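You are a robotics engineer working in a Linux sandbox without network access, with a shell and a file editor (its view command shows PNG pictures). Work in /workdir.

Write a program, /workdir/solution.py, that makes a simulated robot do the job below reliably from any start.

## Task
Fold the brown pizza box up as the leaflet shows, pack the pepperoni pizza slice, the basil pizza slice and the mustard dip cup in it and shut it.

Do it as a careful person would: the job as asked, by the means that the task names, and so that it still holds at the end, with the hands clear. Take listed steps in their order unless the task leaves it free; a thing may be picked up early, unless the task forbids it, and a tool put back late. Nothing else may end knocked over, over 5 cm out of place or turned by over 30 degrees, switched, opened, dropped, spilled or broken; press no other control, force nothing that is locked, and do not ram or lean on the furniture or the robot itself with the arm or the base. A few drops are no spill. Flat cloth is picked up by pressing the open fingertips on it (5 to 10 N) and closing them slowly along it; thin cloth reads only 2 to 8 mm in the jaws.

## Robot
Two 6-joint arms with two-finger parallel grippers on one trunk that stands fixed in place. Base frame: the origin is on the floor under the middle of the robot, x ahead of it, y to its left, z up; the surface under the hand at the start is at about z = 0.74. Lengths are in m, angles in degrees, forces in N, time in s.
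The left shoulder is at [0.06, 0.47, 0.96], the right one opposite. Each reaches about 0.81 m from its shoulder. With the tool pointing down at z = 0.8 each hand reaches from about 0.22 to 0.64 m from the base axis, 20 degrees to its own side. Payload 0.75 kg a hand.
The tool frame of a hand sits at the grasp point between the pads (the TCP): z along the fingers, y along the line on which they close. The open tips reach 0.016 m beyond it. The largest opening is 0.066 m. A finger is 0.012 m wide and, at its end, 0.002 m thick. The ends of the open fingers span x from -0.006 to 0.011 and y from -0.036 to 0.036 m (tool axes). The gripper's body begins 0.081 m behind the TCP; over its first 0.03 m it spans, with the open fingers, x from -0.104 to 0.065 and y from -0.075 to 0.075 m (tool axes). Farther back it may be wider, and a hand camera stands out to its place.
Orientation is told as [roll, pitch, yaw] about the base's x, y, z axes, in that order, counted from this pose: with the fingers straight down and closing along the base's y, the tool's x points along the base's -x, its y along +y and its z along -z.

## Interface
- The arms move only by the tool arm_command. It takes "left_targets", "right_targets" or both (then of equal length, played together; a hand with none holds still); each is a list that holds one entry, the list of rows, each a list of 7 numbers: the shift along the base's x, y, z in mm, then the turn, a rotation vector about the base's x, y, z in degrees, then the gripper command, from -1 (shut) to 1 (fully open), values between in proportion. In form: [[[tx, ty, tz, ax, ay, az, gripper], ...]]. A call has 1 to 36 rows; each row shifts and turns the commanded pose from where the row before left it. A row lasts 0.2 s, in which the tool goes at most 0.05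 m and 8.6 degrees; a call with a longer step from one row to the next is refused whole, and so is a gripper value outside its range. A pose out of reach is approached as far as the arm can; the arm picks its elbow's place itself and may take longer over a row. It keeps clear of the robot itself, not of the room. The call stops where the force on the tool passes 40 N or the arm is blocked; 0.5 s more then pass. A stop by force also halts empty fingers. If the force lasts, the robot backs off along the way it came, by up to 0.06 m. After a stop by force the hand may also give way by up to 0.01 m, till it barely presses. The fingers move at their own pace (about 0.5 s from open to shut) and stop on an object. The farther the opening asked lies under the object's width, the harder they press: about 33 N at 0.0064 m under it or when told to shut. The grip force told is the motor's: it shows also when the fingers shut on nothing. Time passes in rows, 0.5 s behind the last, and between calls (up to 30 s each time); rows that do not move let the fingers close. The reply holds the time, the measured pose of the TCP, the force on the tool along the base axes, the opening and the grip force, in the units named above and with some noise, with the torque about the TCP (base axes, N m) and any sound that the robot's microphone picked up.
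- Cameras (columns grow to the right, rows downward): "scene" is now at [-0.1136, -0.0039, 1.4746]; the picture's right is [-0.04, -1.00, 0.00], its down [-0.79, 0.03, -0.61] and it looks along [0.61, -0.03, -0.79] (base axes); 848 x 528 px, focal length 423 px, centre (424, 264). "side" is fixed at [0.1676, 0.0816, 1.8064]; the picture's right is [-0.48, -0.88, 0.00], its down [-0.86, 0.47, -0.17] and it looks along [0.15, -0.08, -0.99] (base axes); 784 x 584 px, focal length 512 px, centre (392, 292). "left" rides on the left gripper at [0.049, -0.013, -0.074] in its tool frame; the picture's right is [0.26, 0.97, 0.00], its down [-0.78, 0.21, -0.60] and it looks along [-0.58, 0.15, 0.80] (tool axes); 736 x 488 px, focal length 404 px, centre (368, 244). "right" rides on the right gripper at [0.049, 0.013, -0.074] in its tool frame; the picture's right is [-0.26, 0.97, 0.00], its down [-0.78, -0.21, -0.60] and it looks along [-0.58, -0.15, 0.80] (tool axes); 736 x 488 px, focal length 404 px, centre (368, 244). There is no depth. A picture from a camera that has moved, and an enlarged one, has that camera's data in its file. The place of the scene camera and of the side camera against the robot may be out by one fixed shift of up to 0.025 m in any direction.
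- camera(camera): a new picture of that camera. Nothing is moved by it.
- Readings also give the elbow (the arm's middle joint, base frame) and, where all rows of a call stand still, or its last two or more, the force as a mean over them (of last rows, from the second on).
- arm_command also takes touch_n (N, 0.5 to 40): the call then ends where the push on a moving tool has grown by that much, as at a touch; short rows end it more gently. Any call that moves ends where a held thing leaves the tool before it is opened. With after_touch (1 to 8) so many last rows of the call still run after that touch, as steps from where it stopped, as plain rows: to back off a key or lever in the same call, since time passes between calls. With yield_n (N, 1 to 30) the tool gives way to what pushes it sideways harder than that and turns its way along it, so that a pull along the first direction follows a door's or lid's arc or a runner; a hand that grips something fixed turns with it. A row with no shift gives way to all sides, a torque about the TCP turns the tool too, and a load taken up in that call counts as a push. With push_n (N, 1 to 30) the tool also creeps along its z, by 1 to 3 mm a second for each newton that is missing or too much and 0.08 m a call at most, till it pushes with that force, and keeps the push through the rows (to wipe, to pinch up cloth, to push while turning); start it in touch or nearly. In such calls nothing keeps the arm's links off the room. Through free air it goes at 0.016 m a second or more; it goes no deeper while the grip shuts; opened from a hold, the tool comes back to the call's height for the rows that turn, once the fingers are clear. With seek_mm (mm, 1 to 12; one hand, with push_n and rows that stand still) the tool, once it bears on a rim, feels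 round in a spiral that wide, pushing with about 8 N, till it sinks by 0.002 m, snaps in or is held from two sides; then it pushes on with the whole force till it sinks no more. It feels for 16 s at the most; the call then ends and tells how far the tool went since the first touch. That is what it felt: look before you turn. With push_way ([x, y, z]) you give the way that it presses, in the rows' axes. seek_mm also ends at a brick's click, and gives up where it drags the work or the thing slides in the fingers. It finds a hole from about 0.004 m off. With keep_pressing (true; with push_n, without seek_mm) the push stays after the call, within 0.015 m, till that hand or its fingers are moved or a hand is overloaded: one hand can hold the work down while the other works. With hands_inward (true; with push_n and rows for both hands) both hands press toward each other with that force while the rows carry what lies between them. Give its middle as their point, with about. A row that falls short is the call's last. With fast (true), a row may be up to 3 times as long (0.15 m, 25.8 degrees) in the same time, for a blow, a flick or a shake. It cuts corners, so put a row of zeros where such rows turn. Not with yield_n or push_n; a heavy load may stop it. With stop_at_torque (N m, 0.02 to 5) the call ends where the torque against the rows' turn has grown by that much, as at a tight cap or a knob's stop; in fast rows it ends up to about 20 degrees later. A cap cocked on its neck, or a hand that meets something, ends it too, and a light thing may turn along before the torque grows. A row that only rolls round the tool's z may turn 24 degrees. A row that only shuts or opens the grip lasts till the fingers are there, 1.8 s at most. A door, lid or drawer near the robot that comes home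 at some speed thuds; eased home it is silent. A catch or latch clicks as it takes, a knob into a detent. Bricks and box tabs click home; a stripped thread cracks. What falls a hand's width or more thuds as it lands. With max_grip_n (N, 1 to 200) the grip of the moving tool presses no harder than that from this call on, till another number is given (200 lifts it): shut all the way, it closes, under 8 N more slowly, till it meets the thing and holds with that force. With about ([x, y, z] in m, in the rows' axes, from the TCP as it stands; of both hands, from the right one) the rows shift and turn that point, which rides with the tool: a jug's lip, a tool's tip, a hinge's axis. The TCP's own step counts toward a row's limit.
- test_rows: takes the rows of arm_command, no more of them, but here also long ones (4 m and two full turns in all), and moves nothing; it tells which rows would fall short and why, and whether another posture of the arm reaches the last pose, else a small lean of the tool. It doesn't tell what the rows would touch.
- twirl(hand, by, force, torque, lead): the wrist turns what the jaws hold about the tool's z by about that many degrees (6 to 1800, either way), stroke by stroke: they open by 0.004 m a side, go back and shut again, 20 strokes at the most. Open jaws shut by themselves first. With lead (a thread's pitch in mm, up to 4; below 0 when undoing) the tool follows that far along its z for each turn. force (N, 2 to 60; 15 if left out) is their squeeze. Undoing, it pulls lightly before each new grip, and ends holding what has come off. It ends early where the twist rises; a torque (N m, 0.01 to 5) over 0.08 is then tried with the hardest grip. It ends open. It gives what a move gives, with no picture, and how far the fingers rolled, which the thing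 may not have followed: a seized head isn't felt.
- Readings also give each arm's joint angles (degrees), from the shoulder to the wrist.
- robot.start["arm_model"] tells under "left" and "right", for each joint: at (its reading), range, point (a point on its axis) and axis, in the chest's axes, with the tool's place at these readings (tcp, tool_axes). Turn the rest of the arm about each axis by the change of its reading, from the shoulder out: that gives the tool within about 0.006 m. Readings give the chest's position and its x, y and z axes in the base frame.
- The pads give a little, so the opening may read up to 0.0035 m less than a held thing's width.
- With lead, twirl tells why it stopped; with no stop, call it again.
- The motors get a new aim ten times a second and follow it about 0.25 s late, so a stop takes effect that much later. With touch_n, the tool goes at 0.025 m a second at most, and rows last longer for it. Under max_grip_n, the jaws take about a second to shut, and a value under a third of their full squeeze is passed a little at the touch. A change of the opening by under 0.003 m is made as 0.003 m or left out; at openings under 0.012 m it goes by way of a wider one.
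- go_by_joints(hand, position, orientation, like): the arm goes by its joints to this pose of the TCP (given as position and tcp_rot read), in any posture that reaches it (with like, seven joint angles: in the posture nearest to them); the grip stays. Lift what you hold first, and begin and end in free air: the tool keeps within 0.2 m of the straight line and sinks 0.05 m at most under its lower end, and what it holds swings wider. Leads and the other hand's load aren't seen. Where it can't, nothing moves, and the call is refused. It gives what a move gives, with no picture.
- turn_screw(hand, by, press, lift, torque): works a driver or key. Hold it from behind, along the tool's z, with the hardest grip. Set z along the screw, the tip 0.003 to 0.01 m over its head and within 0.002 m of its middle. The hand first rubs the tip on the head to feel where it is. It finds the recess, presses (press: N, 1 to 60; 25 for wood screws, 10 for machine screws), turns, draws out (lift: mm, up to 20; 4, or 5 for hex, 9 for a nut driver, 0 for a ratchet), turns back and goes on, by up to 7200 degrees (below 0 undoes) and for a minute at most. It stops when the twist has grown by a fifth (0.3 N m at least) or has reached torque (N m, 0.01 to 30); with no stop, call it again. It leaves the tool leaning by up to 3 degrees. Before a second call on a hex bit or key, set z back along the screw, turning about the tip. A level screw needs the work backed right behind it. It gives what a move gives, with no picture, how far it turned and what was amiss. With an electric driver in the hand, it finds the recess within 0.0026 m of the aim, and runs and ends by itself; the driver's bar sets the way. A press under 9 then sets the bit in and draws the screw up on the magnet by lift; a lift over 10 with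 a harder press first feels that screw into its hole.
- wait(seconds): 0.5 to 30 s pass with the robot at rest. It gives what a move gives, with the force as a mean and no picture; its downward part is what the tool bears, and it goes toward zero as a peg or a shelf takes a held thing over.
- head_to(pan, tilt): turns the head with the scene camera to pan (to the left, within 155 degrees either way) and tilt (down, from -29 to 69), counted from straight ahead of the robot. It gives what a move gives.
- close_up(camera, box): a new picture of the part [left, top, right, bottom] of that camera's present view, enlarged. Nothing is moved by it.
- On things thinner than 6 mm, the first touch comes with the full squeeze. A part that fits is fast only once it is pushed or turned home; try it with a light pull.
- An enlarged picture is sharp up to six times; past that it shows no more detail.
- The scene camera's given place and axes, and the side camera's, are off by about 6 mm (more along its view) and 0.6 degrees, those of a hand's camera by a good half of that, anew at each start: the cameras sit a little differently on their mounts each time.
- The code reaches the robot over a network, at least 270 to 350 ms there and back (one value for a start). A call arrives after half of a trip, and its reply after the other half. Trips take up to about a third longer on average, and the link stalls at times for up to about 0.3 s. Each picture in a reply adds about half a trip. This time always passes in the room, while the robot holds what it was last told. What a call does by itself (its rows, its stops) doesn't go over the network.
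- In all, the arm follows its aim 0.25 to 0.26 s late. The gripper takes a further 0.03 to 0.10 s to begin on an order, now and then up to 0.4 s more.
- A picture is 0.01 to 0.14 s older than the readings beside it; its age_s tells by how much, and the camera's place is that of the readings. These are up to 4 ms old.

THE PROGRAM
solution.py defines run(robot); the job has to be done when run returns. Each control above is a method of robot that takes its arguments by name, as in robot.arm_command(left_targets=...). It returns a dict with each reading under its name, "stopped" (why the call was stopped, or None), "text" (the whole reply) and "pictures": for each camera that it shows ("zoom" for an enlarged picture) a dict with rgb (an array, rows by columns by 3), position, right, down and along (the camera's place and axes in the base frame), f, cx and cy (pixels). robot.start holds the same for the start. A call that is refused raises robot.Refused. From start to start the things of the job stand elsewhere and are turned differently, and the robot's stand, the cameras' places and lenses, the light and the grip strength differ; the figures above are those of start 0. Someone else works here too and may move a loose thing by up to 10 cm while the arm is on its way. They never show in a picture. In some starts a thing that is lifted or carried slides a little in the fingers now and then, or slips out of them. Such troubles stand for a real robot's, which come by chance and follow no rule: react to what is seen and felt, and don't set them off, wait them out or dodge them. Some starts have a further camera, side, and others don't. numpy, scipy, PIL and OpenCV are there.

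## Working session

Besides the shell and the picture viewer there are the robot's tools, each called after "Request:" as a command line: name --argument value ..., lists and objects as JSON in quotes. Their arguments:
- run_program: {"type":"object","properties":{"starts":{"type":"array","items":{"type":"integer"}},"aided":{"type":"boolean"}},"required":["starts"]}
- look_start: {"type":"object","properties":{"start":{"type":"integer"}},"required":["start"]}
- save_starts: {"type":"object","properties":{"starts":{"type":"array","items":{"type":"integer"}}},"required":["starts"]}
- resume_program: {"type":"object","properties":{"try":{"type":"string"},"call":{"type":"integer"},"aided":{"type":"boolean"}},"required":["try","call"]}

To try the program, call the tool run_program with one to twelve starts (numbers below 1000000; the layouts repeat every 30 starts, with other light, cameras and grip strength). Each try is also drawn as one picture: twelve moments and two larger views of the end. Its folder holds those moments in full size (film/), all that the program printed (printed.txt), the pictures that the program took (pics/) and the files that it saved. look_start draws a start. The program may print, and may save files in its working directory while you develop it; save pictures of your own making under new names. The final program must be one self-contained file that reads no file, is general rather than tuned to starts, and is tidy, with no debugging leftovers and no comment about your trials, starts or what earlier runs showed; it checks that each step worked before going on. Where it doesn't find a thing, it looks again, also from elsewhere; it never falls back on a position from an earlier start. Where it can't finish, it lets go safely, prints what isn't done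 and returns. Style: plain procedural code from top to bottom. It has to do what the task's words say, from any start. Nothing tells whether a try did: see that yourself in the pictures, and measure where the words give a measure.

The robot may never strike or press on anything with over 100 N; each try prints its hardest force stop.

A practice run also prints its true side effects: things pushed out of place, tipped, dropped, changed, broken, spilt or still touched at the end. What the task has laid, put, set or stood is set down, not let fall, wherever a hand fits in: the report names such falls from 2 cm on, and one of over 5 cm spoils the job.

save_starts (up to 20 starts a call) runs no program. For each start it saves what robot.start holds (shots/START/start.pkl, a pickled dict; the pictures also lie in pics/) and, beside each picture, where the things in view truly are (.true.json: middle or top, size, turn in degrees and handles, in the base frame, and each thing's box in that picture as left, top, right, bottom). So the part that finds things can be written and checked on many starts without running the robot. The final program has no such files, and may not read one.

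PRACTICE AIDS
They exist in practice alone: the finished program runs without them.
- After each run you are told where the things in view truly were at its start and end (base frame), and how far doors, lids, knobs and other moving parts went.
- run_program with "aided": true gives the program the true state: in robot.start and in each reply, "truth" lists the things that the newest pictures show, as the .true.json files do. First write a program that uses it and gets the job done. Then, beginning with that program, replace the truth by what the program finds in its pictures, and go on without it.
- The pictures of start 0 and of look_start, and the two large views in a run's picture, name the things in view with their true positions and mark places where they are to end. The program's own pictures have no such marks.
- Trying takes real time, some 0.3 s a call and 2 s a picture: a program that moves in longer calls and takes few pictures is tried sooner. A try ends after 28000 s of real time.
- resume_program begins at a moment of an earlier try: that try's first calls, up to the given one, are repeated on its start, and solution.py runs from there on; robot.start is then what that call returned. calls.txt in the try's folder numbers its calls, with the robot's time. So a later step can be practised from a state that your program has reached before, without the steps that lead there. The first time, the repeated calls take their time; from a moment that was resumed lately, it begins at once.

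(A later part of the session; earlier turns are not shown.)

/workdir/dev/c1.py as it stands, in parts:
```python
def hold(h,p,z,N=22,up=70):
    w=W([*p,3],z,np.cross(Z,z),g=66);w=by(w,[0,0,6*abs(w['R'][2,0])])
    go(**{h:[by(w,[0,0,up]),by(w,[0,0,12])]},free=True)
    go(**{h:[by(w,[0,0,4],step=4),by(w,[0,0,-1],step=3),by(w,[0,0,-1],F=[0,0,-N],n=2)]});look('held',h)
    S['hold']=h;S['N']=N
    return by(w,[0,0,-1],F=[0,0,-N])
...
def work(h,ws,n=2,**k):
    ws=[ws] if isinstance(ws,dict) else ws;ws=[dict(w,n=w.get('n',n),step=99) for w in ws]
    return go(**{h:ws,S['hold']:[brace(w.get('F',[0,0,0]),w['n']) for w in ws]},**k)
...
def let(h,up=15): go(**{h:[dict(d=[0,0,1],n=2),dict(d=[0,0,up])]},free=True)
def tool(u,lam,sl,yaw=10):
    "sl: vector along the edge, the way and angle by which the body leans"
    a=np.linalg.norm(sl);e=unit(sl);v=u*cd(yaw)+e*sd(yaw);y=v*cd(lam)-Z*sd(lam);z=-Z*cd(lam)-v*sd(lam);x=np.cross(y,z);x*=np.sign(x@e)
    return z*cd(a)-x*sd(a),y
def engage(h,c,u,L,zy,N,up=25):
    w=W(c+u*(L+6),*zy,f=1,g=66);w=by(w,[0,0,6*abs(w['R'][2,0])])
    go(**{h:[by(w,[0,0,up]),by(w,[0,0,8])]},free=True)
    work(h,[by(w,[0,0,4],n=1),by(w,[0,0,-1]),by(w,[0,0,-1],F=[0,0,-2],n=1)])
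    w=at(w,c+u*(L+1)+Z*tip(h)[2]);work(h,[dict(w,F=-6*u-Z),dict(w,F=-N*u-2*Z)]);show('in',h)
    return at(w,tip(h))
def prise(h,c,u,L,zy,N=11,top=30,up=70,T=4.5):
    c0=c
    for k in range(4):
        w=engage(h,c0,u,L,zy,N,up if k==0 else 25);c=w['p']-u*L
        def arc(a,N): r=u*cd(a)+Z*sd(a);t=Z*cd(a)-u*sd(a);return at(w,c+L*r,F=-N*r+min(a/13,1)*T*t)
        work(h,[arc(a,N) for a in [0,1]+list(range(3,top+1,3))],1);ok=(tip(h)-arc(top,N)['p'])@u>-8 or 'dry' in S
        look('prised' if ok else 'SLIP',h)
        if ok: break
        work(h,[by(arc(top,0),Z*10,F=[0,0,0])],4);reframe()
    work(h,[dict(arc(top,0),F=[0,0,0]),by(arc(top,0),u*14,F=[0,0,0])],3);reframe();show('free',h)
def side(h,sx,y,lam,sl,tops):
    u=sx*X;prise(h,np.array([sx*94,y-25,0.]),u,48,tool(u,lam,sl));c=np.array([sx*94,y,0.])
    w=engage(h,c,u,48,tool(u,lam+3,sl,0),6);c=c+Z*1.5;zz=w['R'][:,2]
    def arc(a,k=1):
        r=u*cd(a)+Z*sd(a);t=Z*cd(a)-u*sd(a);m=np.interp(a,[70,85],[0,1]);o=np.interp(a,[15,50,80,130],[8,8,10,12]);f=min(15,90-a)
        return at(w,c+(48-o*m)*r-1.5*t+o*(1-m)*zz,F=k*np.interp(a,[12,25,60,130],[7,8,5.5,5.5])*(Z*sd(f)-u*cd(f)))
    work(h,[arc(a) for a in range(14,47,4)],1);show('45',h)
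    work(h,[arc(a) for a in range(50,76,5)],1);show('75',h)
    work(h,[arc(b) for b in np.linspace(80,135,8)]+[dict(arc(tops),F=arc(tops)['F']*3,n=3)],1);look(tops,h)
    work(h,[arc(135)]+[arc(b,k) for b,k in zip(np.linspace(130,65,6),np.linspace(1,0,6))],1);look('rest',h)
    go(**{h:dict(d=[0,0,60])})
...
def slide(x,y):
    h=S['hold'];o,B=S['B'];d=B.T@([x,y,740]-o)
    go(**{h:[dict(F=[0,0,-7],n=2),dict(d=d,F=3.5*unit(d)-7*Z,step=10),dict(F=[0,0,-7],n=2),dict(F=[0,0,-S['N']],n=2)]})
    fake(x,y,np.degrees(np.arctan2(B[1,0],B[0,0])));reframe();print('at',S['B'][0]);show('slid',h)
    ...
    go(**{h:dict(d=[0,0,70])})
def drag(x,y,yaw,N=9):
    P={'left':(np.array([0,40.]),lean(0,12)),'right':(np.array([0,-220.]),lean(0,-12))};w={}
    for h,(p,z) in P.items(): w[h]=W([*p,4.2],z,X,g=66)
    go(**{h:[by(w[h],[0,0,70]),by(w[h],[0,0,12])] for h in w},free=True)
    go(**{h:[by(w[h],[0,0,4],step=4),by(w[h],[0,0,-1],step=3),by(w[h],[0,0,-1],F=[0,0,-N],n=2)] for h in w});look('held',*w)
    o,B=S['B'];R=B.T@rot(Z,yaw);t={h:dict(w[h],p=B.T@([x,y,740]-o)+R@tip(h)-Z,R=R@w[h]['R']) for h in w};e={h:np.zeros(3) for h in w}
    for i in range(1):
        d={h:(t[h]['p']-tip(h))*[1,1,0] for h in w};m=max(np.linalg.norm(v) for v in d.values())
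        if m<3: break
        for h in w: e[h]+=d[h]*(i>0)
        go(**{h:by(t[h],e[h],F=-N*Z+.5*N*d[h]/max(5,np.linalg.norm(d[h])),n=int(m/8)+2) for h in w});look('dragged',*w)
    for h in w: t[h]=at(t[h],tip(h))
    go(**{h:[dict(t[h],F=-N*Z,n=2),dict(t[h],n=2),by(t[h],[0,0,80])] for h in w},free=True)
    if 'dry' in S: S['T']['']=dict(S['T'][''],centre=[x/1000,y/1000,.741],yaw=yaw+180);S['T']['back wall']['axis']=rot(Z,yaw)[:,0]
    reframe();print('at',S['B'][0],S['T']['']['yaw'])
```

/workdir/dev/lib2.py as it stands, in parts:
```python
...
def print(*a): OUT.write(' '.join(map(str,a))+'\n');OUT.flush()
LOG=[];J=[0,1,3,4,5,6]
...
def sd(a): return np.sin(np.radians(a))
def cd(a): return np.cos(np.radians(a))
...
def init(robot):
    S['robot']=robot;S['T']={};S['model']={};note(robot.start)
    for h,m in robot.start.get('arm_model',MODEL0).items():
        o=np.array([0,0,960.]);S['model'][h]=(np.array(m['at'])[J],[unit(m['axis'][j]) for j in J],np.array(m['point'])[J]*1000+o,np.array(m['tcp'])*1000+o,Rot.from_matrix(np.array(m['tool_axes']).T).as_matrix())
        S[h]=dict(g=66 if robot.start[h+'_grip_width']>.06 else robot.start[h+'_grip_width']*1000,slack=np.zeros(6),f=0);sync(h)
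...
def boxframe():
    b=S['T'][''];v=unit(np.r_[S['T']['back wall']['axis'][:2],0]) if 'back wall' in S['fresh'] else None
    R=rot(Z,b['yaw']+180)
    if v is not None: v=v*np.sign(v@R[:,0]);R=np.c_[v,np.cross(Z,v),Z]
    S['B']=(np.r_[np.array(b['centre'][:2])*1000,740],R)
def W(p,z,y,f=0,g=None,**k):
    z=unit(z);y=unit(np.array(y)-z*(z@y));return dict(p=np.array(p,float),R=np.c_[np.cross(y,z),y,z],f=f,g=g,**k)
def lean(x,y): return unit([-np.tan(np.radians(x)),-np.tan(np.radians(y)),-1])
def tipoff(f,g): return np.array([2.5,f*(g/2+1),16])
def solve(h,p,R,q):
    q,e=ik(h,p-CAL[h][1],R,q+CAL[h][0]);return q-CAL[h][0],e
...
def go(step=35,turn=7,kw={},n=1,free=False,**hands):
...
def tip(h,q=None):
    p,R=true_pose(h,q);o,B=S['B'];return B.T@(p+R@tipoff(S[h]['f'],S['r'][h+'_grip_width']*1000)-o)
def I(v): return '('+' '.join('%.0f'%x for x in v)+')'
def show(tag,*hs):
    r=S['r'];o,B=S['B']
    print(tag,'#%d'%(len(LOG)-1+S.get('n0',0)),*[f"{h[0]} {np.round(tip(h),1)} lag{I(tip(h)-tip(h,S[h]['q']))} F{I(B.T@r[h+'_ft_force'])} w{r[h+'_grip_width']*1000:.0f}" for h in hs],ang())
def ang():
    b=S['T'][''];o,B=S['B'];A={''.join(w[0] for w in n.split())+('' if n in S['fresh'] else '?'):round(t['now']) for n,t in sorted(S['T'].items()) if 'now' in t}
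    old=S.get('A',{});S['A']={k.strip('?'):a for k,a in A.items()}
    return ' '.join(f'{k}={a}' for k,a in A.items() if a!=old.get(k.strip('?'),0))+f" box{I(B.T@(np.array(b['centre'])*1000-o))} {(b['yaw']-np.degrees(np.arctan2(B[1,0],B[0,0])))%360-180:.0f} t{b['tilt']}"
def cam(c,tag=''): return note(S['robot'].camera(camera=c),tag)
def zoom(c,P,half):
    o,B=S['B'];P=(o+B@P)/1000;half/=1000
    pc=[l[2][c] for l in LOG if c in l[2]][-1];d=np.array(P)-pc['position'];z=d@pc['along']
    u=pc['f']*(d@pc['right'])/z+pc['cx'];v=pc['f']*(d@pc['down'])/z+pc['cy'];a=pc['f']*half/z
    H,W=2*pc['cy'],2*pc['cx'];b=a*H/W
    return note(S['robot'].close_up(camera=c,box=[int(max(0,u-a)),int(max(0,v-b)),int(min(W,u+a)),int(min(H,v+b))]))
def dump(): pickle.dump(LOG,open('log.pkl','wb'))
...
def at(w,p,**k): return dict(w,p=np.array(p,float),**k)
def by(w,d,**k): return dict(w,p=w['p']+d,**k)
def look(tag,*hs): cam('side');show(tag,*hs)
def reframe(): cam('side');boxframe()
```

```bash
cd /workdir; ./o
```

```text
held #5 r [  2.7 -18.7   4.3] lag(3 3 -1) F(0 1 19) w66  box(0 0 1) 1 t0
in #9 l [-142.9   27.7    0.3] lag(0 -2 0) F(-15 5 5) w66  box(0 -1 1) -0 t0
SLIP #11 l [-104.6   37.3   27.4] lag(32 10 3) F(-1 -0 -2) w66  box(5 -3 1) -1 t0
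in #16 l [-142.    29.2    0.8] lag(1 -1 0) F(-15 4 4) w66  box(1 0 1) -0 t0
SLIP #18 l [-103.8   39.3   29.4] lag(32 10 5) F(0 -0 -3) w66  box(2 0 1) -1 t0
in #23 l [-142.5   29.9    0.6] lag(1 -0 0) F(-15 6 5) w66  box(1 0 1) -0 t0
SLIP #25 l [-106.1   39.5   29.5] lag(30 10 5) F(-0 1 -3) w66  box(3 -1 1) -1 t0
in #30 l [-142.5   29.5    0.6] lag(1 -1 0) F(-16 5 6) w66  box(0 0 1) -1 t0
prised #32 l [-134.8   30.4   20.5] lag(1 1 -4) F(-14 2 -3) w66 rs=26 box(4 -0 1) -1 t0
free #34 l [-152.9   26.8   24.2] lag(2 -0 -0) F(3 -2 -2) w66 rs=8 box(0 0 1) 1 t0
in #37 l [-141.1   55.1    0.3] lag(2 0 0) F(-8 3 5) w66  box(0 0 1) -0 t0
45 #38 l [-130.8   55.    24.9] lag(-4 1 -2) F(-13 5 -1) w66 rs=40 box(0 0 1) -0 t0
75 #39 l [-101.7   53.5   39.8] lag(4 -1 2) F(-8 2 1) w66 rs=81 box(0 0 1) -0 t0
150 #41 l [-62.4  53.3  25. ] lag(1 -2 4) F(-16 6 28) w66 rbe=-26 rfe=-26 rs=147 box(0 -1 1) -0 t0
rest #43 l [-113.    54.5   34.3] lag(1 1 -1) F(3 -3 -2) w66 rbe=-14 rfe=-14 rs=77 box(0 -1 1) -0 t0
REACH left 0 [ 38.3  69.9  28.9   8.4  78.9 125.6] [148.  30.   9.]
REACH left 0 [ 38.3  70.8  28.9   8.4  78.1 125.4] [148.  30.   0.]
REACH left 0 [ 38.5  68.3  33.6   8.5  75.8 125.2] [143.   30.    1.6]
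in #48 l [143.9  29.1   1.6] lag(1 -1 0) F(18 -2 1) w66  box(0 0 1) -0 t0
REACH left 0 [ 38.6  68.3  32.7   8.4  76.7 125.5] [143.6  29.1   6.6]
prised #50 l [134.7  36.7  12.6] lag(-3 8 -13) F(18 -0 -4) w66 ls=13 box(-6 2 1) 3 t0
REACH left 0 [ 38.2  71.1  23.3   8.2  83.2 126.4] [151.4  29.1  25.6]
free #52 l [158.1  21.3  25.6] lag(-1 1 -0) F(-6 4 0) w66 ls=0 box(0 0 1) 0 t0
in #55 l [142.8  54.1   2. ] lag(-0 -1 0) F(9 -2 -1) w66  box(0 0 1) 0 t0
45 #56 l [108.8  35.4  20.9] lag(-19 -18 -6) F(7 -4 -1) w66 ls=1 box(-4 3 1) 2 t0
75 #57 l [91.6 40.5 32.7] lag(-15 -13 -5) F(7 -5 -2) w66  box(-4 3 1) 2 t0
150 #59 l [36.9 46.6  3.7] lag(-27 -8 -17) F(5 -2 5) w66  box(-4 3 1) 2 t0
rest #61 l [113.8  52.3  35.8] lag(-1 -1 0) F(-5 3 1) w66  box(-4 3 1) 2 t0
=== sides 63
90 #66 l [ 68.4 100.5  26.2] lag(-2 -6 -0) F(-4 3 2) w37  box(0 0 1) 1 t0
160 #68 l [82.8 64.7 27.2] lag(2 -0 1) F(-4 2 1) w19  box(0 0 1) 1 t0
pinch #70 l [85.5 62.  25.9] lag(1 -1 -1) F(-5 3 1) w13  box(0 0 1) 1 t0
rest #72 l [ 76.2 116.7  22.3] lag(-1 -0 -4) F(4 -2 -3) w30  box(0 0 1) 1 t0
90 #76 l [-71.9 118.6  26.8] lag(-1 11 1) F(-15 20 22) w36 bw=2 fw=-8 iw=3 lbe=1 rfe=18 rs=116 wt=4 box(5 -4 4) -0 t2
STOP stopped in row 4 (left hand): the force on the tool passed its limit at 44 N (the readings are from after the stop); the commanded pose is now the measured one
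.4]
stops so far: 1, the hardest at 44 N
stopped in row 4 (left hand): the force on the tool passed its limit at 44 N (the readings are from after the stop); the commanded pose is now the measured one
stop #77 l [-64.3 114.9  27.1] lag(6 49 1) F(-2 0 6) w40 r [ 10.  -28.1   6.4] lag(14 -5 1) F(-2 -5 7) w66  box(13 -8 4) -0 t2
    return go(**{h:ws,S['hold']:[brace(w.get('F',[0,0,0]),w['n']) for w in ws]},**k)
  File "solution.py", line 96, in go
    print('STOP',r['stopped']);print(r['text'][-200:]);show('stop',*hands);dump();raise SystemError
                                                                                  ^^^^^^^^^^^^^^^^^
SystemError
```

```bash
cd /workdir; ls runs/025_start0/pics | grep png | tail -8 | tr '\n' ' '; python - <<'E'
import cv2,numpy as np,glob
fs=['runs/025_start0/pics/072_side.png','runs/025_start0/pics/076_side.png']
ims=[cv2.resize(cv2.imread(f)[130:400,200:560],None,fx=2,fy=2,interpolation=cv2.INTER_CUBIC) for f in fs]
cv2.imwrite('/tmp/m.png',np.hstack(ims))
E
```

```text
075_side.png 078_side.png 080_side.png 084_side.png 086_side.png 088_side.png 091_side.png 096_side.png [ WARN:0@0.007] global loadsave.cpp:275 findDecoder imread_('runs/025_start0/pics/072_side.png'): can't open/read file: check file path/integrity
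Traceback (most recent call last):
  File "<stdin>", line 3, in <module>
TypeError: 'NoneType' object is not subscriptable
```

View /tmp/m.png

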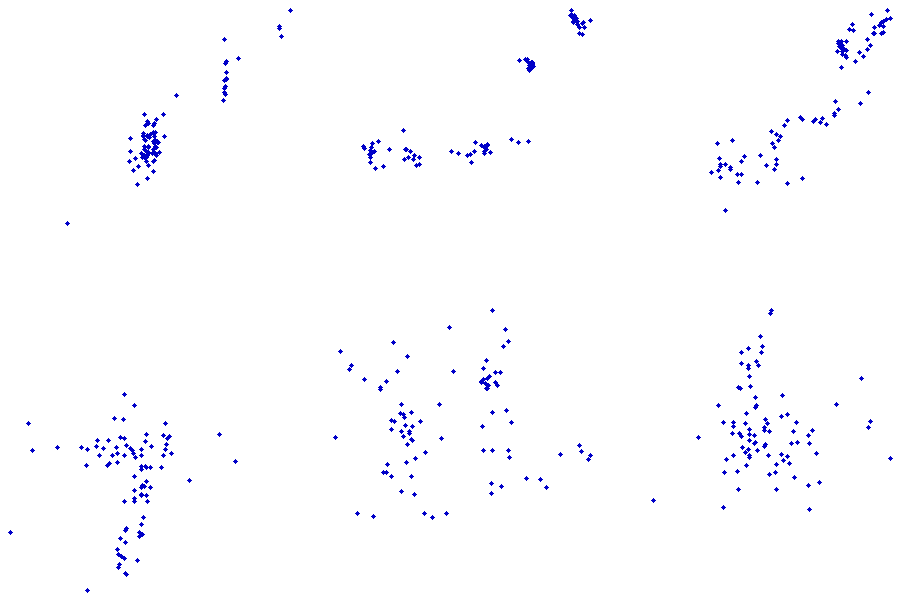

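```bash
cd /workdir; python - <<'E'
import cv2,numpy as np,glob
fs=['runs/025_start0/pics/091_side.png','runs/025_start0/pics/096_side.png']
ims=[cv2.resize(cv2.imread(f)[130:400,200:560],None,fx=2,fy=2,interpolation=cv2.INTER_CUBIC) for f in fs]
cv2.imwrite('/tmp/m.png',np.hstack(ims))
E
```

```text
(no output)
```

View /tmp/m.png

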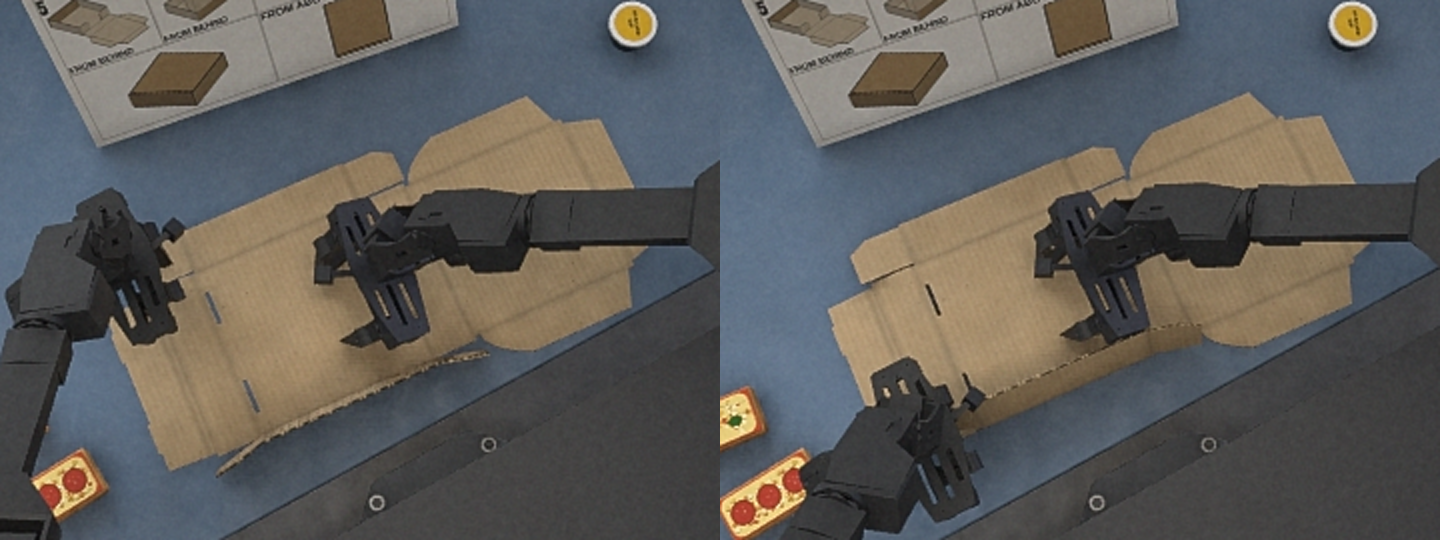

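```bash
cd /workdir; cat > dev/e9.py <<'E'
def trial(h,sx,y,N,lam,sl,yaw,fy):
    boxframe()
    u=sx*X;L=48;c=np.array([sx*94,y,0.]);w=W(c+u*(L+6),*tool(u,lam,sl*Y,yaw),f=1,g=66);w=by(w,[0,0,6*abs(w['R'][2,0])])
    go(**{h:[by(w,[0,0,15]),by(w,[0,0,8])]},free=True)
    work(h,[by(w,[0,0,4],n=1),by(w,[0,0,-1]),by(w,[0,0,-1],F=[0,0,-2],n=1)])
    w=at(w,c+u*(L+1)+Z*tip(h)[2])
    work(h,[dict(w,F=-6*u-Z),dict(w,F=-N*u-2*Z+fy*Y)])
    a=tip(h);Fa=S['B'][1].T@S['r'][h+'_ft_force'];c=tip(h)-u*L
    def arc(a,N): r=u*cd(a)+Z*sd(a);t=Z*cd(a)-u*sd(a);return at(w,c+L*r,F=-N*r+min(a/13,1)*4.5*t+fy*Y*(N>0))
    n=('right side','left side')[sx>0];out=[]
    work(h,[arc(a,N) for a in (0,1,3,6,9,12)],1);cam('side')
    print(N,lam,sl,yaw,fy,'in',a,I(Fa),np.round(tip(h)-a,1),I(S['B'][1].T@S['r'][h+'_ft_force']),'slip %.1f'%(tip(h)[2]-a[2]-48*sd(S['T'][n]['now'])),S['T'][n]['now'],ang()[-17:])
    work(h,[dict(arc(12,0),F=[0,0,0])],3)
def run(robot):
    init(robot);reframe()
    go(right=W([-40,-150,150],lean(0,-20),X),left=W([-100,200,150],lean(0,20),X),free=True)
    w=hold('right',[10,-10],lean(0,-29),20)
    go(left=W([-146,40,70],lean(-5,10),X,f=-1));reframe()
    for i in range(3):
        for a in ((11,6,8,10,0),(11,12,8,10,0),(11,12,8,4,0),(14,6,8,10,0),(11,6,8,10,3),(11,6,8,10,-3),(11,6,2,4,0),(14,12,2,4,2)):
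            trial('left',-1,30,*a)
    dump()
E
cat dev/lib2.py dev/c1.py dev/e9.py > solution.py; python dev/dry.py | tail -8
```

```text
HIT call 143 gap 19 row 0 low 739 (-142 30 9) (10 -10 5)
HIT call 145 gap 20 row 0 low 742 (-142 30 9) (10 -10 5)
HIT call 146 gap 20 row 0 low 0 (-148 30 8) (10 -10 5)
HIT call 147 gap 29 row 3 low 0 (-148 30 -1) (10 -10 5)
HIT call 148 gap 25 row 2 low 0 (-143 30 -1) (10 -10 5)
left [ 27.3  -5.1  86.  -19.2  23.1  33.8] [ 65.   32.4 130.2  21.6  88.7 156.9]
right [49.1 17.7 67.2 -0.  37.7 61.5] [ 61.8  53.8  99.1  26.6  78.9 136.1]
151 calls 922 rows
```

Request:
run_program --starts '[0]' --aided true

```text
start 0: the program ran to its end; ended at 217 s after 151 calls; force stops 0; side effects: pizza box is still touched; picture: runs/026_start0/film.png
truly, at the start (base frame, m): brown pizza box middle [0.387, 0.065, 0.741], turned 176.0 degrees; pepperoni pizza slice middle [0.351, 0.388, 0.75], turned -86.0 degrees; brown pizza box inside top [0.386, 0.063, 0.743], turned 176.0 degrees; basil pizza slice middle [0.444, 0.413, 0.75], turned 85.0 degrees; mustard dip cup middle [0.506, -0.392, 0.754], turned 157.0 degrees; brown pizza box right back ear middle [0.259, -0.049, 0.741], turned to 0.0 degrees (shut 90.0, open 0.0); brown pizza box back wall middle [0.377, -0.058, 0.741], turned to -0.0 degrees (shut 90.0, open 0.0); brown pizza box right lid wing middle [0.26, -0.171, 0.741], turned to 0.0 degrees (shut 90.0, open 0.0); brown pizza box right side middle [0.269, 0.074, 0.741], turned to 0.0 degrees (shut 90.0, open 0.0); brown pizza box lid middle [0.368, -0.176, 0.741], turned to 0.0 degrees (shut 90.0, open 0.0); brown pizza box left back ear middle [0.495, -0.067, 0.741], turned to 0.0 degrees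 (shut 90.0, open 0.0); brown pizza box inner wall middle [0.4, 0.242, 0.741], turned to 0.0 degrees (shut 90.0, open 0.0); brown pizza box wall top middle [0.398, 0.215, 0.741], turned to -0.0 degrees (shut 90.0, open 0.0); brown pizza box front wall middle [0.396, 0.188, 0.741], turned to -0.0 degrees (shut 90.0, open 0.0); brown pizza box left lid wing middle [0.476, -0.188, 0.741], turned to 0.0 degrees (shut 90.0, open 0.0); brown pizza box lid flap middle [0.359, -0.289, 0.741], turned to 0.0 degrees (shut 90.0, open 0.0)
truly, at the end (base frame, m): brown pizza box middle [0.415, 0.056, 0.741], turned 168.0 degrees; pepperoni pizza slice middle [0.351, 0.388, 0.75], turned -86.0 degrees; brown pizza box inside top [0.415, 0.054, 0.743], turned 168.0 degrees; basil pizza slice middle [0.444, 0.413, 0.75], turned 85.0 degrees; mustard dip cup middle [0.506, -0.392, 0.754], turned 157.0 degrees; brown pizza box right side middle [0.299, 0.079, 0.742], turned to 0.1 degrees (shut 90.0, open 0.0); brown pizza box right front ear middle [0.325, 0.202, 0.742], turned to 0.0 degrees (shut 90.0, open 0.0); brown pizza box back wall middle [0.391, -0.065, 0.741], turned to 0.0 degrees (shut 90.0, open 0.0); brown pizza box left side middle [0.531, 0.032, 0.742], turned to 0.0 degrees (shut 90.0, open 0.0); brown pizza box front wall middle [0.44, 0.177, 0.742], turned to 0.1 degrees (shut 90.0, open 0.0); brown pizza box right back ear middle [0.275, -0.041, 0.742], turned to 0.1 degrees (shut 90.0, open 0.0); brown pizza box left back ear middle [0.506, -0.088, 0.742], turned to 0.1 degrees (shut 90.0, open 0.0); brown pizza box wall top middle [0.445, 0.203, 0.742], turned to -0.0 degrees (shut 90.0, open 0.0); brown pizza box left front ear middle [0.556, 0.155, 0.742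], turned to 0.0 degrees (shut 90.0, open 0.0); brown pizza box inner wall middle [0.451, 0.23, 0.742], turned to -0.0 degrees (shut 90.0, open 0.0); brown pizza box lid middle [0.367, -0.181, 0.741], turned to -0.0 degrees (shut 90.0, open 0.0)
truly, parts that move: brown pizza box right back ear turns from 90 (shut) to 0 (open) degrees: 0 at the start, 0 to 0.1 on the way, 0.1 at the end; brown pizza box back wall turns from 90 (shut) to 0 (open) degrees: -0 at the start, -0 to -0 on the way, 0 at the end; brown pizza box right lid wing turns from 90 (shut) to 0 (open) degrees: 0 at the start, 0 to 0 on the way, 0 at the end; brown pizza box right side turns from 90 (shut) to 0 (open) degrees: 0 at the start, 0 to 10.9 on the way, 0.1 at the end; brown pizza box lid turns from 90 (shut) to 0 (open) degrees: 0 at the start, 0 to 0 on the way, -0 at the end; brown pizza box left back ear turns from 90 (shut) to 0 (open) degrees: 0 at the start, 0 to 0.1 on the way, 0.1 at the end; brown pizza box inner wall turns from 90 (shut) to 0 (open) degrees: 0 at the start, 0 to 0 on the way, -0 at the end; brown pizza box wall top turns from 90 (shut) to 0 (open) degrees: -0 at the start, -0 to -0 on the way, -0 at the end
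```

```bash
cd /workdir; ./o
```

```text
held #5 r [11.  -7.8  4.3] lag(1 2 -1) F(-3 -2 23) w66  box(0 0 1) 1 t0
11 6 8 10 0 in [-143.1   26.8    1.9] (-15 3 1) [36.8  7.7 18.8] (0 0 -2) slip 18.7 0.2 box(1 -1 1) -0 t0
11 12 8 10 0 in [-142.8   30.9    0.2] (-17 6 5) [0.4 0.  8.2] (-13 2 -5) slip 0.1 9.7  box(0 0 1) -0 t0
11 12 8 4 0 in [-141.9   28.4    0.6] (-14 2 3) [ 1.4 -0.2  8.7] (-13 1 -6) slip -0.2 10.7  box(1 0 1) -0 t0
14 6 8 10 0 in [-142.5   29.5    0.6] (-19 4 4) [6.  1.1 8.6] (-15 1 -6) slip -0.5 10.9 box(5 -2 1) -1 t0
11 6 8 10 3 in [-142.2   29.5    0.6] (-15 1 7) [0.7 0.1 6.3] (-14 -1 -5) slip -0.8 8.5  box(1 0 1) -0 t0
11 6 8 10 -3 in [-142.4   29.7    0.4] (-17 8 6) [ 1.7 -0.8  6.9] (-13 4 -6) slip -0.3 8.6 9 box(2 0 1) 0 t0
11 6 2 4 0 in [-142.3   28.9   -0.1] (-15 4 3) [ 0.4 -0.1  7.4] (-13 1 -5) slip -0.1 8.9  box(0 -1 1) 0 t0
14 12 2 4 2 in [-141.5   28.8    0.5] (-17 1 2) [42.3 17.9 18.3] (0 -0 -1) slip 18.3 0.0  box(2 0 1) -1 t0
11 6 8 10 0 in [-143.    29.6    0.4] (-17 5 9) [ 0.7 -0.1  5.8] (-15 2 -4) slip -0.3 7.3  box(0 0 1) -0 t0
11 12 8 10 0 in [-143.    31.4    0.9] (-17 6 6) [0.5 0.  7.4] (-14 2 -6) slip -0.1 9.0  box(0 0 1) -0 t0
11 12 8 4 0 in [-141.7   29.9    0.6] (-15 3 5) [1.1 0.5 7.9] (-14 1 -4) slip -0.3 9.8  box(1 0 1) -0 t0
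14 6 8 10 0 in [-142.6   27.1    0.7] (-21 4 4) [3.9 0.1 6.5] (-17 2 -5) slip -0.1 8.0 box(3 -2 1) -1 t0
11 6 8 10 3 in [-142.2   31.5    0.9] (-16 3 6) [2.3 1.2 8.2] (-13 -2 -4) slip 8.2 -0.0 box(2 -1 1) -2 t0
11 6 8 10 -3 in [-142.6   30.7    0.7] (-16 9 5) [ 0.3 -0.4  6.4] (-14 5 -6) slip -0.0 7.7 8 box(0 0 1) 1 t0
11 6 2 4 0 in [-143.    27.9    0.1] (-16 4 2) [ 0.6 -0.1  6.5] (-15 3 -6) slip -0.5 8.4  box(0 0 1) -0 t0
14 12 2 4 2 in [-142.1   30.6    0.4] (-18 2 5) [0.8 0.5 7. ] (-16 -1 -4) slip -1.0 9.7  box(1 0 1) -0 t0
11 6 8 10 0 in [-142.9   31.4    0.8] (-18 6 8) [ 0.5 -0.1  7.5] (-15 2 -5) slip -0.2 9.2  box(0 0 1) -0 t0
11 12 8 10 0 in [-116.3   40.1    7.2] (-3 3 1) [32.5  7.5 21.6] (1 -1 -2) slip 21.6 0.0 ox(-1 -0 1) -0 t0
11 12 8 4 0 in [-141.7   31.1    0.9] (-16 4 6) [ 0.8 -0.4  7.8] (-15 2 -5) slip -0.4 9.9  box(1 0 1) -0 t0
14 6 8 10 0 in [-142.9   28.9    0.3] (-19 4 4) [0.8 0.1 6.2] (-16 1 -5) slip -0.6 8.1  box(0 0 1) -0 t0
11 6 8 10 3 in [-142.4   29.7    0.6] (-17 0 9) [0.6 0.3 7. ] (-15 -1 -5) slip 0.0 8.4  box(1 0 1) 0 t0
11 6 8 10 -3 in [-142.7   32.6    0.9] (-18 10 7) [ 0.9 -1.   7.7] (-14 3 -5) slip -0.0 9.3  box(0 -1 1) 0 t0
11 6 2 4 0 in [-142.8   28.     0.3] (-17 4 3) [ 0.6 -0.2  6.2] (-14 2 -5) slip -0.5 8.1 8 box(0 0 1) 0 t0
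14 12 2 4 2 in [-142.    30.9    0.1] (-19 3 6) [5.9 4.3 7.1] (-14 -0 -5) slip 0.0 8.4 box(5 -0 1) -3 t0
```

```bash
cd /workdir; python - <<'E'
s=open('dev/c1.py').read()
s=s.replace("work(h,[by(w,[0,0,4],n=1),by(w,[0,0,-1]),by(w,[0,0,-1],F=[0,0,-2],n=1)])","work(h,[by(w,[0,0,4],n=1),by(w,[0,0,-1]),by(w,[0,0,-1],F=[0,0,-3],n=1)])")
s=s.replace("w=at(w,c+u*(L+1)+Z*tip(h)[2]);work(h,[dict(w,F=-6*u-Z),dict(w,F=-N*u-2*Z)])","w=at(w,c+u*(L+1)+Z*min(w['p'][2],tip(h)[2]));work(h,[dict(w,F=-6*u-2*Z),dict(w,F=-N*u-3*Z)])")
s=s.replace("N=11,top=30,up=70,T=4.5):\n    c0=c\n    for k in range(4):","N=11,top=27,up=70,T=4.5):\n    c0=c\n    for k in range(7):")
a=s.index('def ear');b=s.index('def drag')
new='''def branch(h,ws):
    o,B=S['B'];best=None
    for s in(1,-1):
        v=[dict(w,R=w['R']*[s,s,1],f=w['f']*s,keep=1) for w in ws];q=np.r_[S[h]['q'][:3],0,70,0];Q=[]
        for w in v: q=solve(h,o+B@w['p']-B@w['R']@tipoff(0,0),B@w['R'],q)[0];Q.append(q[5])
        Q=np.array(Q);Q-=360*np.round(Q.mean()/360);c=9*max(0,np.abs(Q).max()-160)+abs(Q[0]-S[h]['q'][5])/9
        if best is None or c<best[0]: best=(c,v)
    return best[1]
def ear(h,sx,sy,ts=84,top=160):
    H=np.array([sx*94,sy*95.5,1.5]);up=sx*X*cd(ts)+Z*sd(ts);n=Z*cd(ts)-sx*X*sd(ts)
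    A=list(np.linspace(-12,top,22));ws=branch(h,[W(H+32*up+44*(sy*Y*cd(a)+n*sd(a)),-up,n*cd(a)-sy*Y*sd(a),g=0) for a in A])
    go(**{h:[by(ws[0],45*Z,g=40),dict(ws[0],g=40,step=15)]},free=True)
    go(**{h:dict(ws[0],n=3)},kw=dict(max_grip_n=15));show('pinched',h)
    go(**{h:ws[1:13]},turn=8.4);look('mid',h)
    go(**{h:ws[13:]},turn=8.4);look('top',h)
    go(**{h:ws[:11:-1]+[dict(ws[12],g=30,n=2)]},turn=8.4);go(**{h:dict(d=[0,0,50])},free=True);look('rest',h)
'''
open('dev/c1.py','w').write(s[:a]+new+s[b:])
E
cat > dev/e7.py <<'E'
def run(robot):
    init(robot);reframe()
    go(right=W([-40,-150,150],lean(0,-20),X),left=W([0,200,150],lean(0,20),X),free=True)
    w=hold('right',[0,-22],lean(0,-29),19);reframe()
    side('left',-1,55,8,8*Y,150)
    go(left=dict(d=[60,70,20]));slide(345,75);let('right',20);reframe();hold('right',[0,-22],lean(0,-29),19,20);reframe()
    side('left',1,55,7,10*Y,150)
    let('right',20);reframe();print('=== sides',len(LOG)-1)
    hold('right',[0,-22],lean(0,-29),12,20);reframe()
    ear('left',1,1)
    ear('left',-1,1)
    slide(345,10)
    let('right',90);go(right=dict(d=[0,-130,20]));reframe();print('=== front ears',len(LOG)-1)
    hold('left',[0,22],lean(0,29),12,90);reframe()
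    ear('right',1,-1)
    ear('right',-1,-1)
    let('left',90);go(left=dict(d=[0,130,40]),right=dict(d=[0,-130,40]));look('end');zoom('scene',[0,0,0],200);print('=== ears',len(LOG)-1)
    dump()
E
cat dev/lib2.py dev/c1.py dev/e7.py > solution.py; python dev/dry.py
```

```text
HIT call 19 gap 17 row 11 low 742 (-64 55 21) (-0 -22 5)
HIT call 21 gap 17 row 0 low 742 (-114 54 36) (-0 -22 5)
HIT call 45 gap 20 row 11 low 742 (64 55 21) (-0 -22 5)
HIT call 47 gap 20 row 0 low 742 (114 53 36) (-0 -22 5)
HIT call 69 gap 22 row 7 low 742 (-82 54 35) (-0 -22 5)
HIT call 71 gap 22 row 4 low 742 (-54 98 38) (-0 -22 5)
REACH right 20 [ 47.6  74.   15.4   4.7  93.  123.7] [ 82.4 -54.2  34.9]
REACH right 0 [48.  72.1 18.7  4.9 93.9 74.9] [ 56.5 -79.8  37.6]
REACH right 0 [  65.8   48.2   66.7   -6.3   64.2 -175.5] [-82.4 -54.2  34.9]
REACH right 0 [  65.8   48.2   66.7   -6.3   64.2 -175.5] [-82.4 -54.2  34.9]
left [ 21.5   6.2  41.2 -14.3  22.  -78.3] [ 61.3  63.9 124.9  43.3  88.7 152.9]
right [  37.1   12.2   15.4   -7.3   25.4 -175.5] [ 65.8  74.  118.7  40.2  95.  136.1]
104 calls 684 rows
```

```bash
cd /workdir; python -c "
import pickle;s=pickle.load(open('shots/0/start.pkl','rb'));print(s['arm_model']['left']['range'])"
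sed -i 's/A=list(np.linspace(-12,top,22))/A=list(np.linspace(-4,top,22))/' dev/c1.py; sed -i 's/slide(345,10)/slide(345,-25)/' dev/e7.py;  cat dev/lib2.py dev/c1.py dev/e7.py > solution.py; python dev/dry.py | grep -v HIT
```

```text
[[-175.0, 175.0], [-104.0, 70.0], [0.0, 0.0], [2.0, 178.0], [-175.0, 175.0], [-105.0, 126.0], [-175.0, 175.0]]
REACH right 20 [ 47.6  73.   17.4   4.7  92.1 123.6] [ 82.4 -54.2  34.9]
REACH right 0 [47.9 68.5 25.9  4.8 90.3 68.9] [ 55.1 -83.9  37.8]
left [ 21.5   6.2  41.2 -14.3  22.  -70.1] [ 61.3  63.9 124.   43.3  88.7 152.9]
right [ 34.1   9.   11.1  -7.3  23.9 -47.3] [ 65.8  75.9 123.5  47.5  97.7 168.9]
104 calls 689 rows
```

Request:
run_program --starts '[0]' --aided true

```text
start 0: the program crashed; ended at 58 s after 36 calls; force stops 1, the hardest at 40 N; side effects: pizza box is still touched; picture: runs/027_start0/film.png
truly, at the start (base frame, m): brown pizza box middle [0.387, 0.065, 0.741], turned 176.0 degrees; pepperoni pizza slice middle [0.351, 0.388, 0.75], turned -86.0 degrees; brown pizza box inside top [0.386, 0.063, 0.743], turned 176.0 degrees; basil pizza slice middle [0.444, 0.413, 0.75], turned 85.0 degrees; mustard dip cup middle [0.506, -0.392, 0.754], turned 157.0 degrees; brown pizza box right back ear middle [0.259, -0.049, 0.741], turned to 0.0 degrees (shut 90.0, open 0.0); brown pizza box back wall middle [0.377, -0.058, 0.741], turned to -0.0 degrees (shut 90.0, open 0.0); brown pizza box right lid wing middle [0.26, -0.171, 0.741], turned to 0.0 degrees (shut 90.0, open 0.0); brown pizza box right side middle [0.269, 0.074, 0.741], turned to 0.0 degrees (shut 90.0, open 0.0); brown pizza box lid middle [0.368, -0.176, 0.741], turned to 0.0 degrees (shut 90.0, open 0.0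); brown pizza box left back ear middle [0.495, -0.067, 0.741], turned to 0.0 degrees (shut 90.0, open 0.0); brown pizza box inner wall middle [0.4, 0.242, 0.741], turned to 0.0 degrees (shut 90.0, open 0.0); brown pizza box wall top middle [0.398, 0.215, 0.741], turned to -0.0 degrees (shut 90.0, open 0.0); brown pizza box front wall middle [0.396, 0.188, 0.741], turned to -0.0 degrees (shut 90.0, open 0.0); brown pizza box left lid wing middle [0.476, -0.188, 0.741], turned to 0.0 degrees (shut 90.0, open 0.0); brown pizza box lid flap middle [0.359, -0.289, 0.741], turned to 0.0 degrees (shut 90.0, open 0.0)
truly, at the end (base frame, m): brown pizza box middle [0.345, 0.076, 0.741], turned 178.0 degrees; pepperoni pizza slice middle [0.351, 0.388, 0.75], turned -86.0 degrees; brown pizza box inside top [0.345, 0.074, 0.743], turned 178.0 degrees; basil pizza slice middle [0.444, 0.413, 0.75], turned 85.0 degrees; mustard dip cup middle [0.506, -0.392, 0.754], turned 157.0 degrees; brown pizza box left side middle [0.463, 0.073, 0.742], turned to 0.1 degrees (shut 90.0, open 0.0); brown pizza box back wall middle [0.341, -0.047, 0.742], turned to 0.0 degrees (shut 90.0, open 0.0); brown pizza box left front ear middle [0.466, 0.198, 0.742], turned to 0.0 degrees (shut 90.0, open 0.0); brown pizza box right side middle [0.245, 0.079, 0.765], turned to 77.7 degrees (shut 90.0, open 0.0); brown pizza box right back ear middle [0.232, -0.042, 0.763], turned to -22.8 degrees (shut 90.0, open 0.0); brown pizza box front wall middle [0.348, 0.199, 0.742], turned to 0.0 degrees (shut 90.0, open 0.0); brown pizza box left back ear middle [0.459, -0.05, 0.742], turned to 0.0 degrees (shut 90.0, open 0.0); brown pizza box wall top middle [0.349, 0.227, 0.742], turned to -0.0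 degrees (shut 90.0, open 0.0); brown pizza box inner wall middle [0.349, 0.253, 0.742], turned to -0.0 degrees (shut 90.0, open 0.0); brown pizza box right front ear middle [0.238, 0.202, 0.763], turned to -21.4 degrees (shut 90.0, open 0.0); brown pizza box lid middle [0.338, -0.165, 0.742], turned to -0.0 degrees (shut 90.0, open 0.0)
truly, parts that move: brown pizza box right back ear turns from 90 (shut) to 0 (open) degrees: 0 at the start, -31.7 to 0 on the way, -22.8 at the end; brown pizza box back wall turns from 90 (shut) to 0 (open) degrees: -0 at the start, -0 to -0 on the way, 0 at the end; brown pizza box right lid wing turns from 90 (shut) to 0 (open) degrees: 0 at the start, 0 to 0 on the way, 0 at the end; brown pizza box right side turns from 90 (shut) to 0 (open) degrees: 0 at the start, 0 to 148.7 on the way, 77.7 at the end; brown pizza box lid turns from 90 (shut) to 0 (open) degrees: 0 at the start, 0 to 0 on the way, -0 at the end; brown pizza box left back ear turns from 90 (shut) to 0 (open) degrees: 0 at the start, 0 to 0 on the way, 0 at the end; brown pizza box inner wall turns from 90 (shut) to 0 (open) degrees: 0 at the start, 0 to 0 on the way, -0 at the end; brown pizza box wall top turns from 90 (shut) to 0 (open) degrees: -0 at the start, -0 to -0 on the way, -0 at the end
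Traceback (most recent call last):
  File "solution.py", line 218, in run
    side('left',1,55,7,10*Y,150)
    ~~~~^^^^^^^^^^^^^^^^^^^^^^^^
  File "solution.py", line 165, in side
    u=sx*X;prise(h,np.array([sx*94,y-25,0.]),u,48,tool(u,lam,sl));c=np.array([sx*94,y,0.])
           ~~~~~^^^^^^^^^^^^^^^^^^^^^^^^^^^^^^^^^^^^^^^^^^^^^^^^^
  File "solution.py", line 159, in prise
    work(h,[arc(a,N) for a in [0,1]+list(range(3,top+1,3))],1);ok=(tip(h)-arc(top,N)['p'])@u>-8 or 'dry' in S
    ~~~~^^^^^^^^^^^^^^^^^^^^^^^^^^^^^^^^^^^^^^^^^^^^^^^^^^^^^^
  File "solution.py", line 136, in work
    return go(**{h:ws,S['hold']:[brace(w.get('F',[0,0,0]),w['n']) for w in ws]},**k)
  File "solution.py", line 96, in go
    print('STOP',r['stopped']);print(r['text'][-200:]);show('stop',*hands);dump();raise SystemError
                                                                                  ^^^^^^^^^^^^^^^^^
SystemError
```

```bash
cd /workdir; ./o
```

```text
held #5 r [  1.9 -21.1   4.2] lag(2 1 -1) F(-2 -3 22) w66  box(0 0 1) 1 t0
in #9 l [-143.2   29.6    0.5] lag(-0 -0 0) F(-15 4 7) w66  box(0 0 1) 1 t0
prised #11 l [-139.1   29.8   18. ] lag(-1 0 -4) F(-13 1 -4) w66 rs=22 box(1 -1 1) -0 t0
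free #13 l [-152.1   30.9   21.6] lag(1 0 -1) F(3 -3 -2) w66 rs=6 box(0 0 1) -0 t0
in #16 l [-140.6   54.5    0.5] lag(2 -1 0) F(-8 1 2) w66  box(0 0 1) -0 t0
45 #17 l [-130.7   54.3   26.1] lag(-4 0 -1) F(-11 4 -0) w66 rs=39 box(1 0 1) -0 t0
75 #18 l [-101.4   52.    41.1] lag(4 -2 3) F(-8 4 2) w66 rs=81 box(1 0 1) -0 t0
150 #20 l [-60.3  51.7  24.8] lag(3 -3 4) F(-12 4 23) w66 rbe=-32 rfe=-32 rs=149 box(1 0 1) -0 t0
rest #22 l [-112.1   53.8   36.5] lag(2 0 1) F(2 -3 -2) w66 rbe=-23 rfe=-23 rs=78 box(1 0 1) -0 t0
at [348.  74. 740.]
slid #26 r [ -5.  -20.7   4.2] lag(-0 -0 -1) F(2 2 17) w66 rfe=-22 box(0 0 1) -0 t0
held #31 r [ -0.2 -22.9   4.1] lag(-0 -1 -1) F(-1 -3 25) w66  box(-0 1 1) -0 t0
in #35 l [144.1  30.2   1.3] lag(1 0 0) F(17 -3 0) w66  box(0 0 1) -0 t0
STOP stopped in row 11 (right hand): the force on the tool passed its limit at 40 N (the readings are from after the stop); the commanded pose is now the measured one
]
stops so far: 1, the hardest at 40 N
stopped in row 11 (right hand): the force on the tool passed its limit at 40 N (the readings are from after the stop); the commanded pose is now the measured one
stop #36 l [138.2  38.9  14.6] lag(-1 9 -8) F(-1 4 1) w66 r [ -2.3 -22.9   4.3] lag(-2 0 -1) F(-2 -3 6) w66 rfe=-21 box(-3 1 1) 1 t0
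    return go(**{h:ws,S['hold']:[brace(w.get('F',[0,0,0]),w['n']) for w in ws]},**k)
  File "solution.py", line 96, in go
    print('STOP',r['stopped']);print(r['text'][-200:]);show('stop',*hands);dump();raise SystemError
                                                                                  ^^^^^^^^^^^^^^^^^
SystemError
```

```bash
cd /workdir; python - <<'E'
s=open('dev/c1.py').read()
s=s.replace("def side(h,sx,y,lam,sl,tops):\n    u=sx*X;prise(h,np.array([sx*94,y-25,0.]),u,48,tool(u,lam,sl))","def side(h,sx,y,lam,sl,tops,N):\n    u=sx*X;prise(h,np.array([sx*94,y-55,0.]),u,48,tool(u,lam,sl),N)")
open('dev/c1.py','w').write(s)
E
cat > dev/e7.py <<'E'
def run(robot):
    init(robot);reframe()
    go(right=W([-40,-150,150],lean(0,-20),X),left=W([0,200,150],lean(0,20),X),free=True)
    w=hold('right',[22,-15],lean(0,-29),18);reframe()
    side('left',-1,60,8,8*Y,148,11)
    go(left=dict(d=[60,70,20]));slide(345,85);let('right',20);reframe();print('=== near',len(LOG)-1)
    hold('right',[-22,-15],lean(0,-29),17,20);reframe()
    side('left',1,60,7,10*Y,148,9)
    let('right',20);reframe();print('=== sides',len(LOG)-1)
    hold('right',[0,-25],lean(0,-29),12,20);reframe()
    ear('left',1,1)
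    ear('left',-1,1)
    slide(340,-25)
    let('right',90);go(right=dict(d=[0,-130,20]));reframe();print('=== front ears',len(LOG)-1)
    hold('left',[0,25],lean(0,29),12,90);reframe()
    ear('right',1,-1,87)
    ear('right',-1,-1)
    let('left',90);go(left=dict(d=[0,130,40]),right=dict(d=[0,-130,40]));look('end');zoom('scene',[0,0,0],200);print('=== ears',len(LOG)-1)
    dump()
E
cat dev/lib2.py dev/c1.py dev/e7.py > solution.py; python dev/dry.py
```

```text
HIT call 7 gap 20 row 9 low 742 (-148 5 9) (22 -15 5)
HIT call 8 gap 20 row 0 low 739 (-148 5 -0) (22 -15 5)
HIT call 9 gap 19 row 2 low 739 (-143 5 -0) (22 -15 5)
HIT call 10 gap 16 row 8 low 739 (-138 5 22) (22 -15 5)
HIT call 12 gap 16 row 0 low 742 (-152 5 22) (22 -15 5)
HIT call 14 gap 22 row 0 low 742 (-148 60 9) (22 -15 5)
HIT call 33 gap 21 row 9 low 742 (148 5 9) (-22 -15 5)
REACH left 0 [ 39.8  68.8  32.7   9.6  76.6 130.6] [148.   5.   0.]
HIT call 34 gap 21 row 0 low 739 (148 5 0) (-22 -15 5)
HIT call 35 gap 21 row 2 low 739 (143 5 0) (-22 -15 5)
HIT call 36 gap 17 row 8 low 739 (138 5 22) (-22 -15 5)
REACH left 0 [ 39.6  68.6  29.    9.4  80.5 131.2] [151.8   5.   21.8]
HIT call 38 gap 18 row 0 low 742 (152 5 22) (-22 -15 5)
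HIT call 40 gap 23 row 0 low 742 (148 60 9) (-22 -15 5)
HIT call 69 gap 22 row 8 low 742 (-82 54 35) (-0 -25 5)
HIT call 71 gap 22 row 2 low 742 (-54 96 38) (-0 -25 5)
REACH right 16 [ 48.5  78.6   6.1   2.4  96.5 124.7] [ 80.6 -54.2  34.2]
REACH right 0 [ 48.3  91.5 -20.6   2.7 111.9  54.9] [ 51.7 -95.7  35.8]
REACH right 0 [ 48.3  84.8 -16.9   2.7 114.9  55. ] None
REACH right 0 [ 64.2 116.9 -73.1  -7.7 134.8 158.6] [-100.4 -139.4   33. ]
HIT call 92 gap 1000000000 row 0 low 0 (-0 25 5) (-100 -139 33)
REACH right 0 [ 64.2 116.9 -73.1  -7.7 134.8 158.6] [-100.4 -139.4   33. ]
HIT call 93 gap 1000000000 row 0 low 0 (-0 25 5) (-100 -139 33)
REACH right 0 [ 60.9 107.2 -53.7  -6.5 124.9  63.3] [-53.6 -95.7  37.9]
HIT call 94 gap 40 row 12 low 0 (-0 25 5) (-54 -96 38)
REACH right 0 [ 65.8 102.2 -42.5  -6.4 119.2  -1.5] [-82.4 -54.2  34.9]
HIT call 96 gap 22 row 8 low 0 (-0 25 5) (-82 -54 35)
REACH right 0 [ 60.9 107.2 -53.7  -6.5 124.9  63.3] [-53.6 -95.7  37.9]
HIT call 98 gap 22 row 2 low 0 (-0 25 5) (-54 -96 38)
REACH right 0 [ 60.9 100.7 -51.6  -6.9 129.3  62.7] None
HIT call 99 gap 40 row 0 low 0 (-0 25 5) (-54 -96 88)
REACH right 0 [ 53.1 107.7 -82.5 -10.5 152.1  49.9] None
left [ 21.5   6.2  28.4 -14.3  21.4 -70.1] [ 63.3  68.8 124.   43.6  88.7 152.4]
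right [ 34.5   8.1 -82.5 -10.5  23.2 -46.2] [ 65.8 116.9 124.8  48.8 152.1 158.6]
104 calls 687 rows
```

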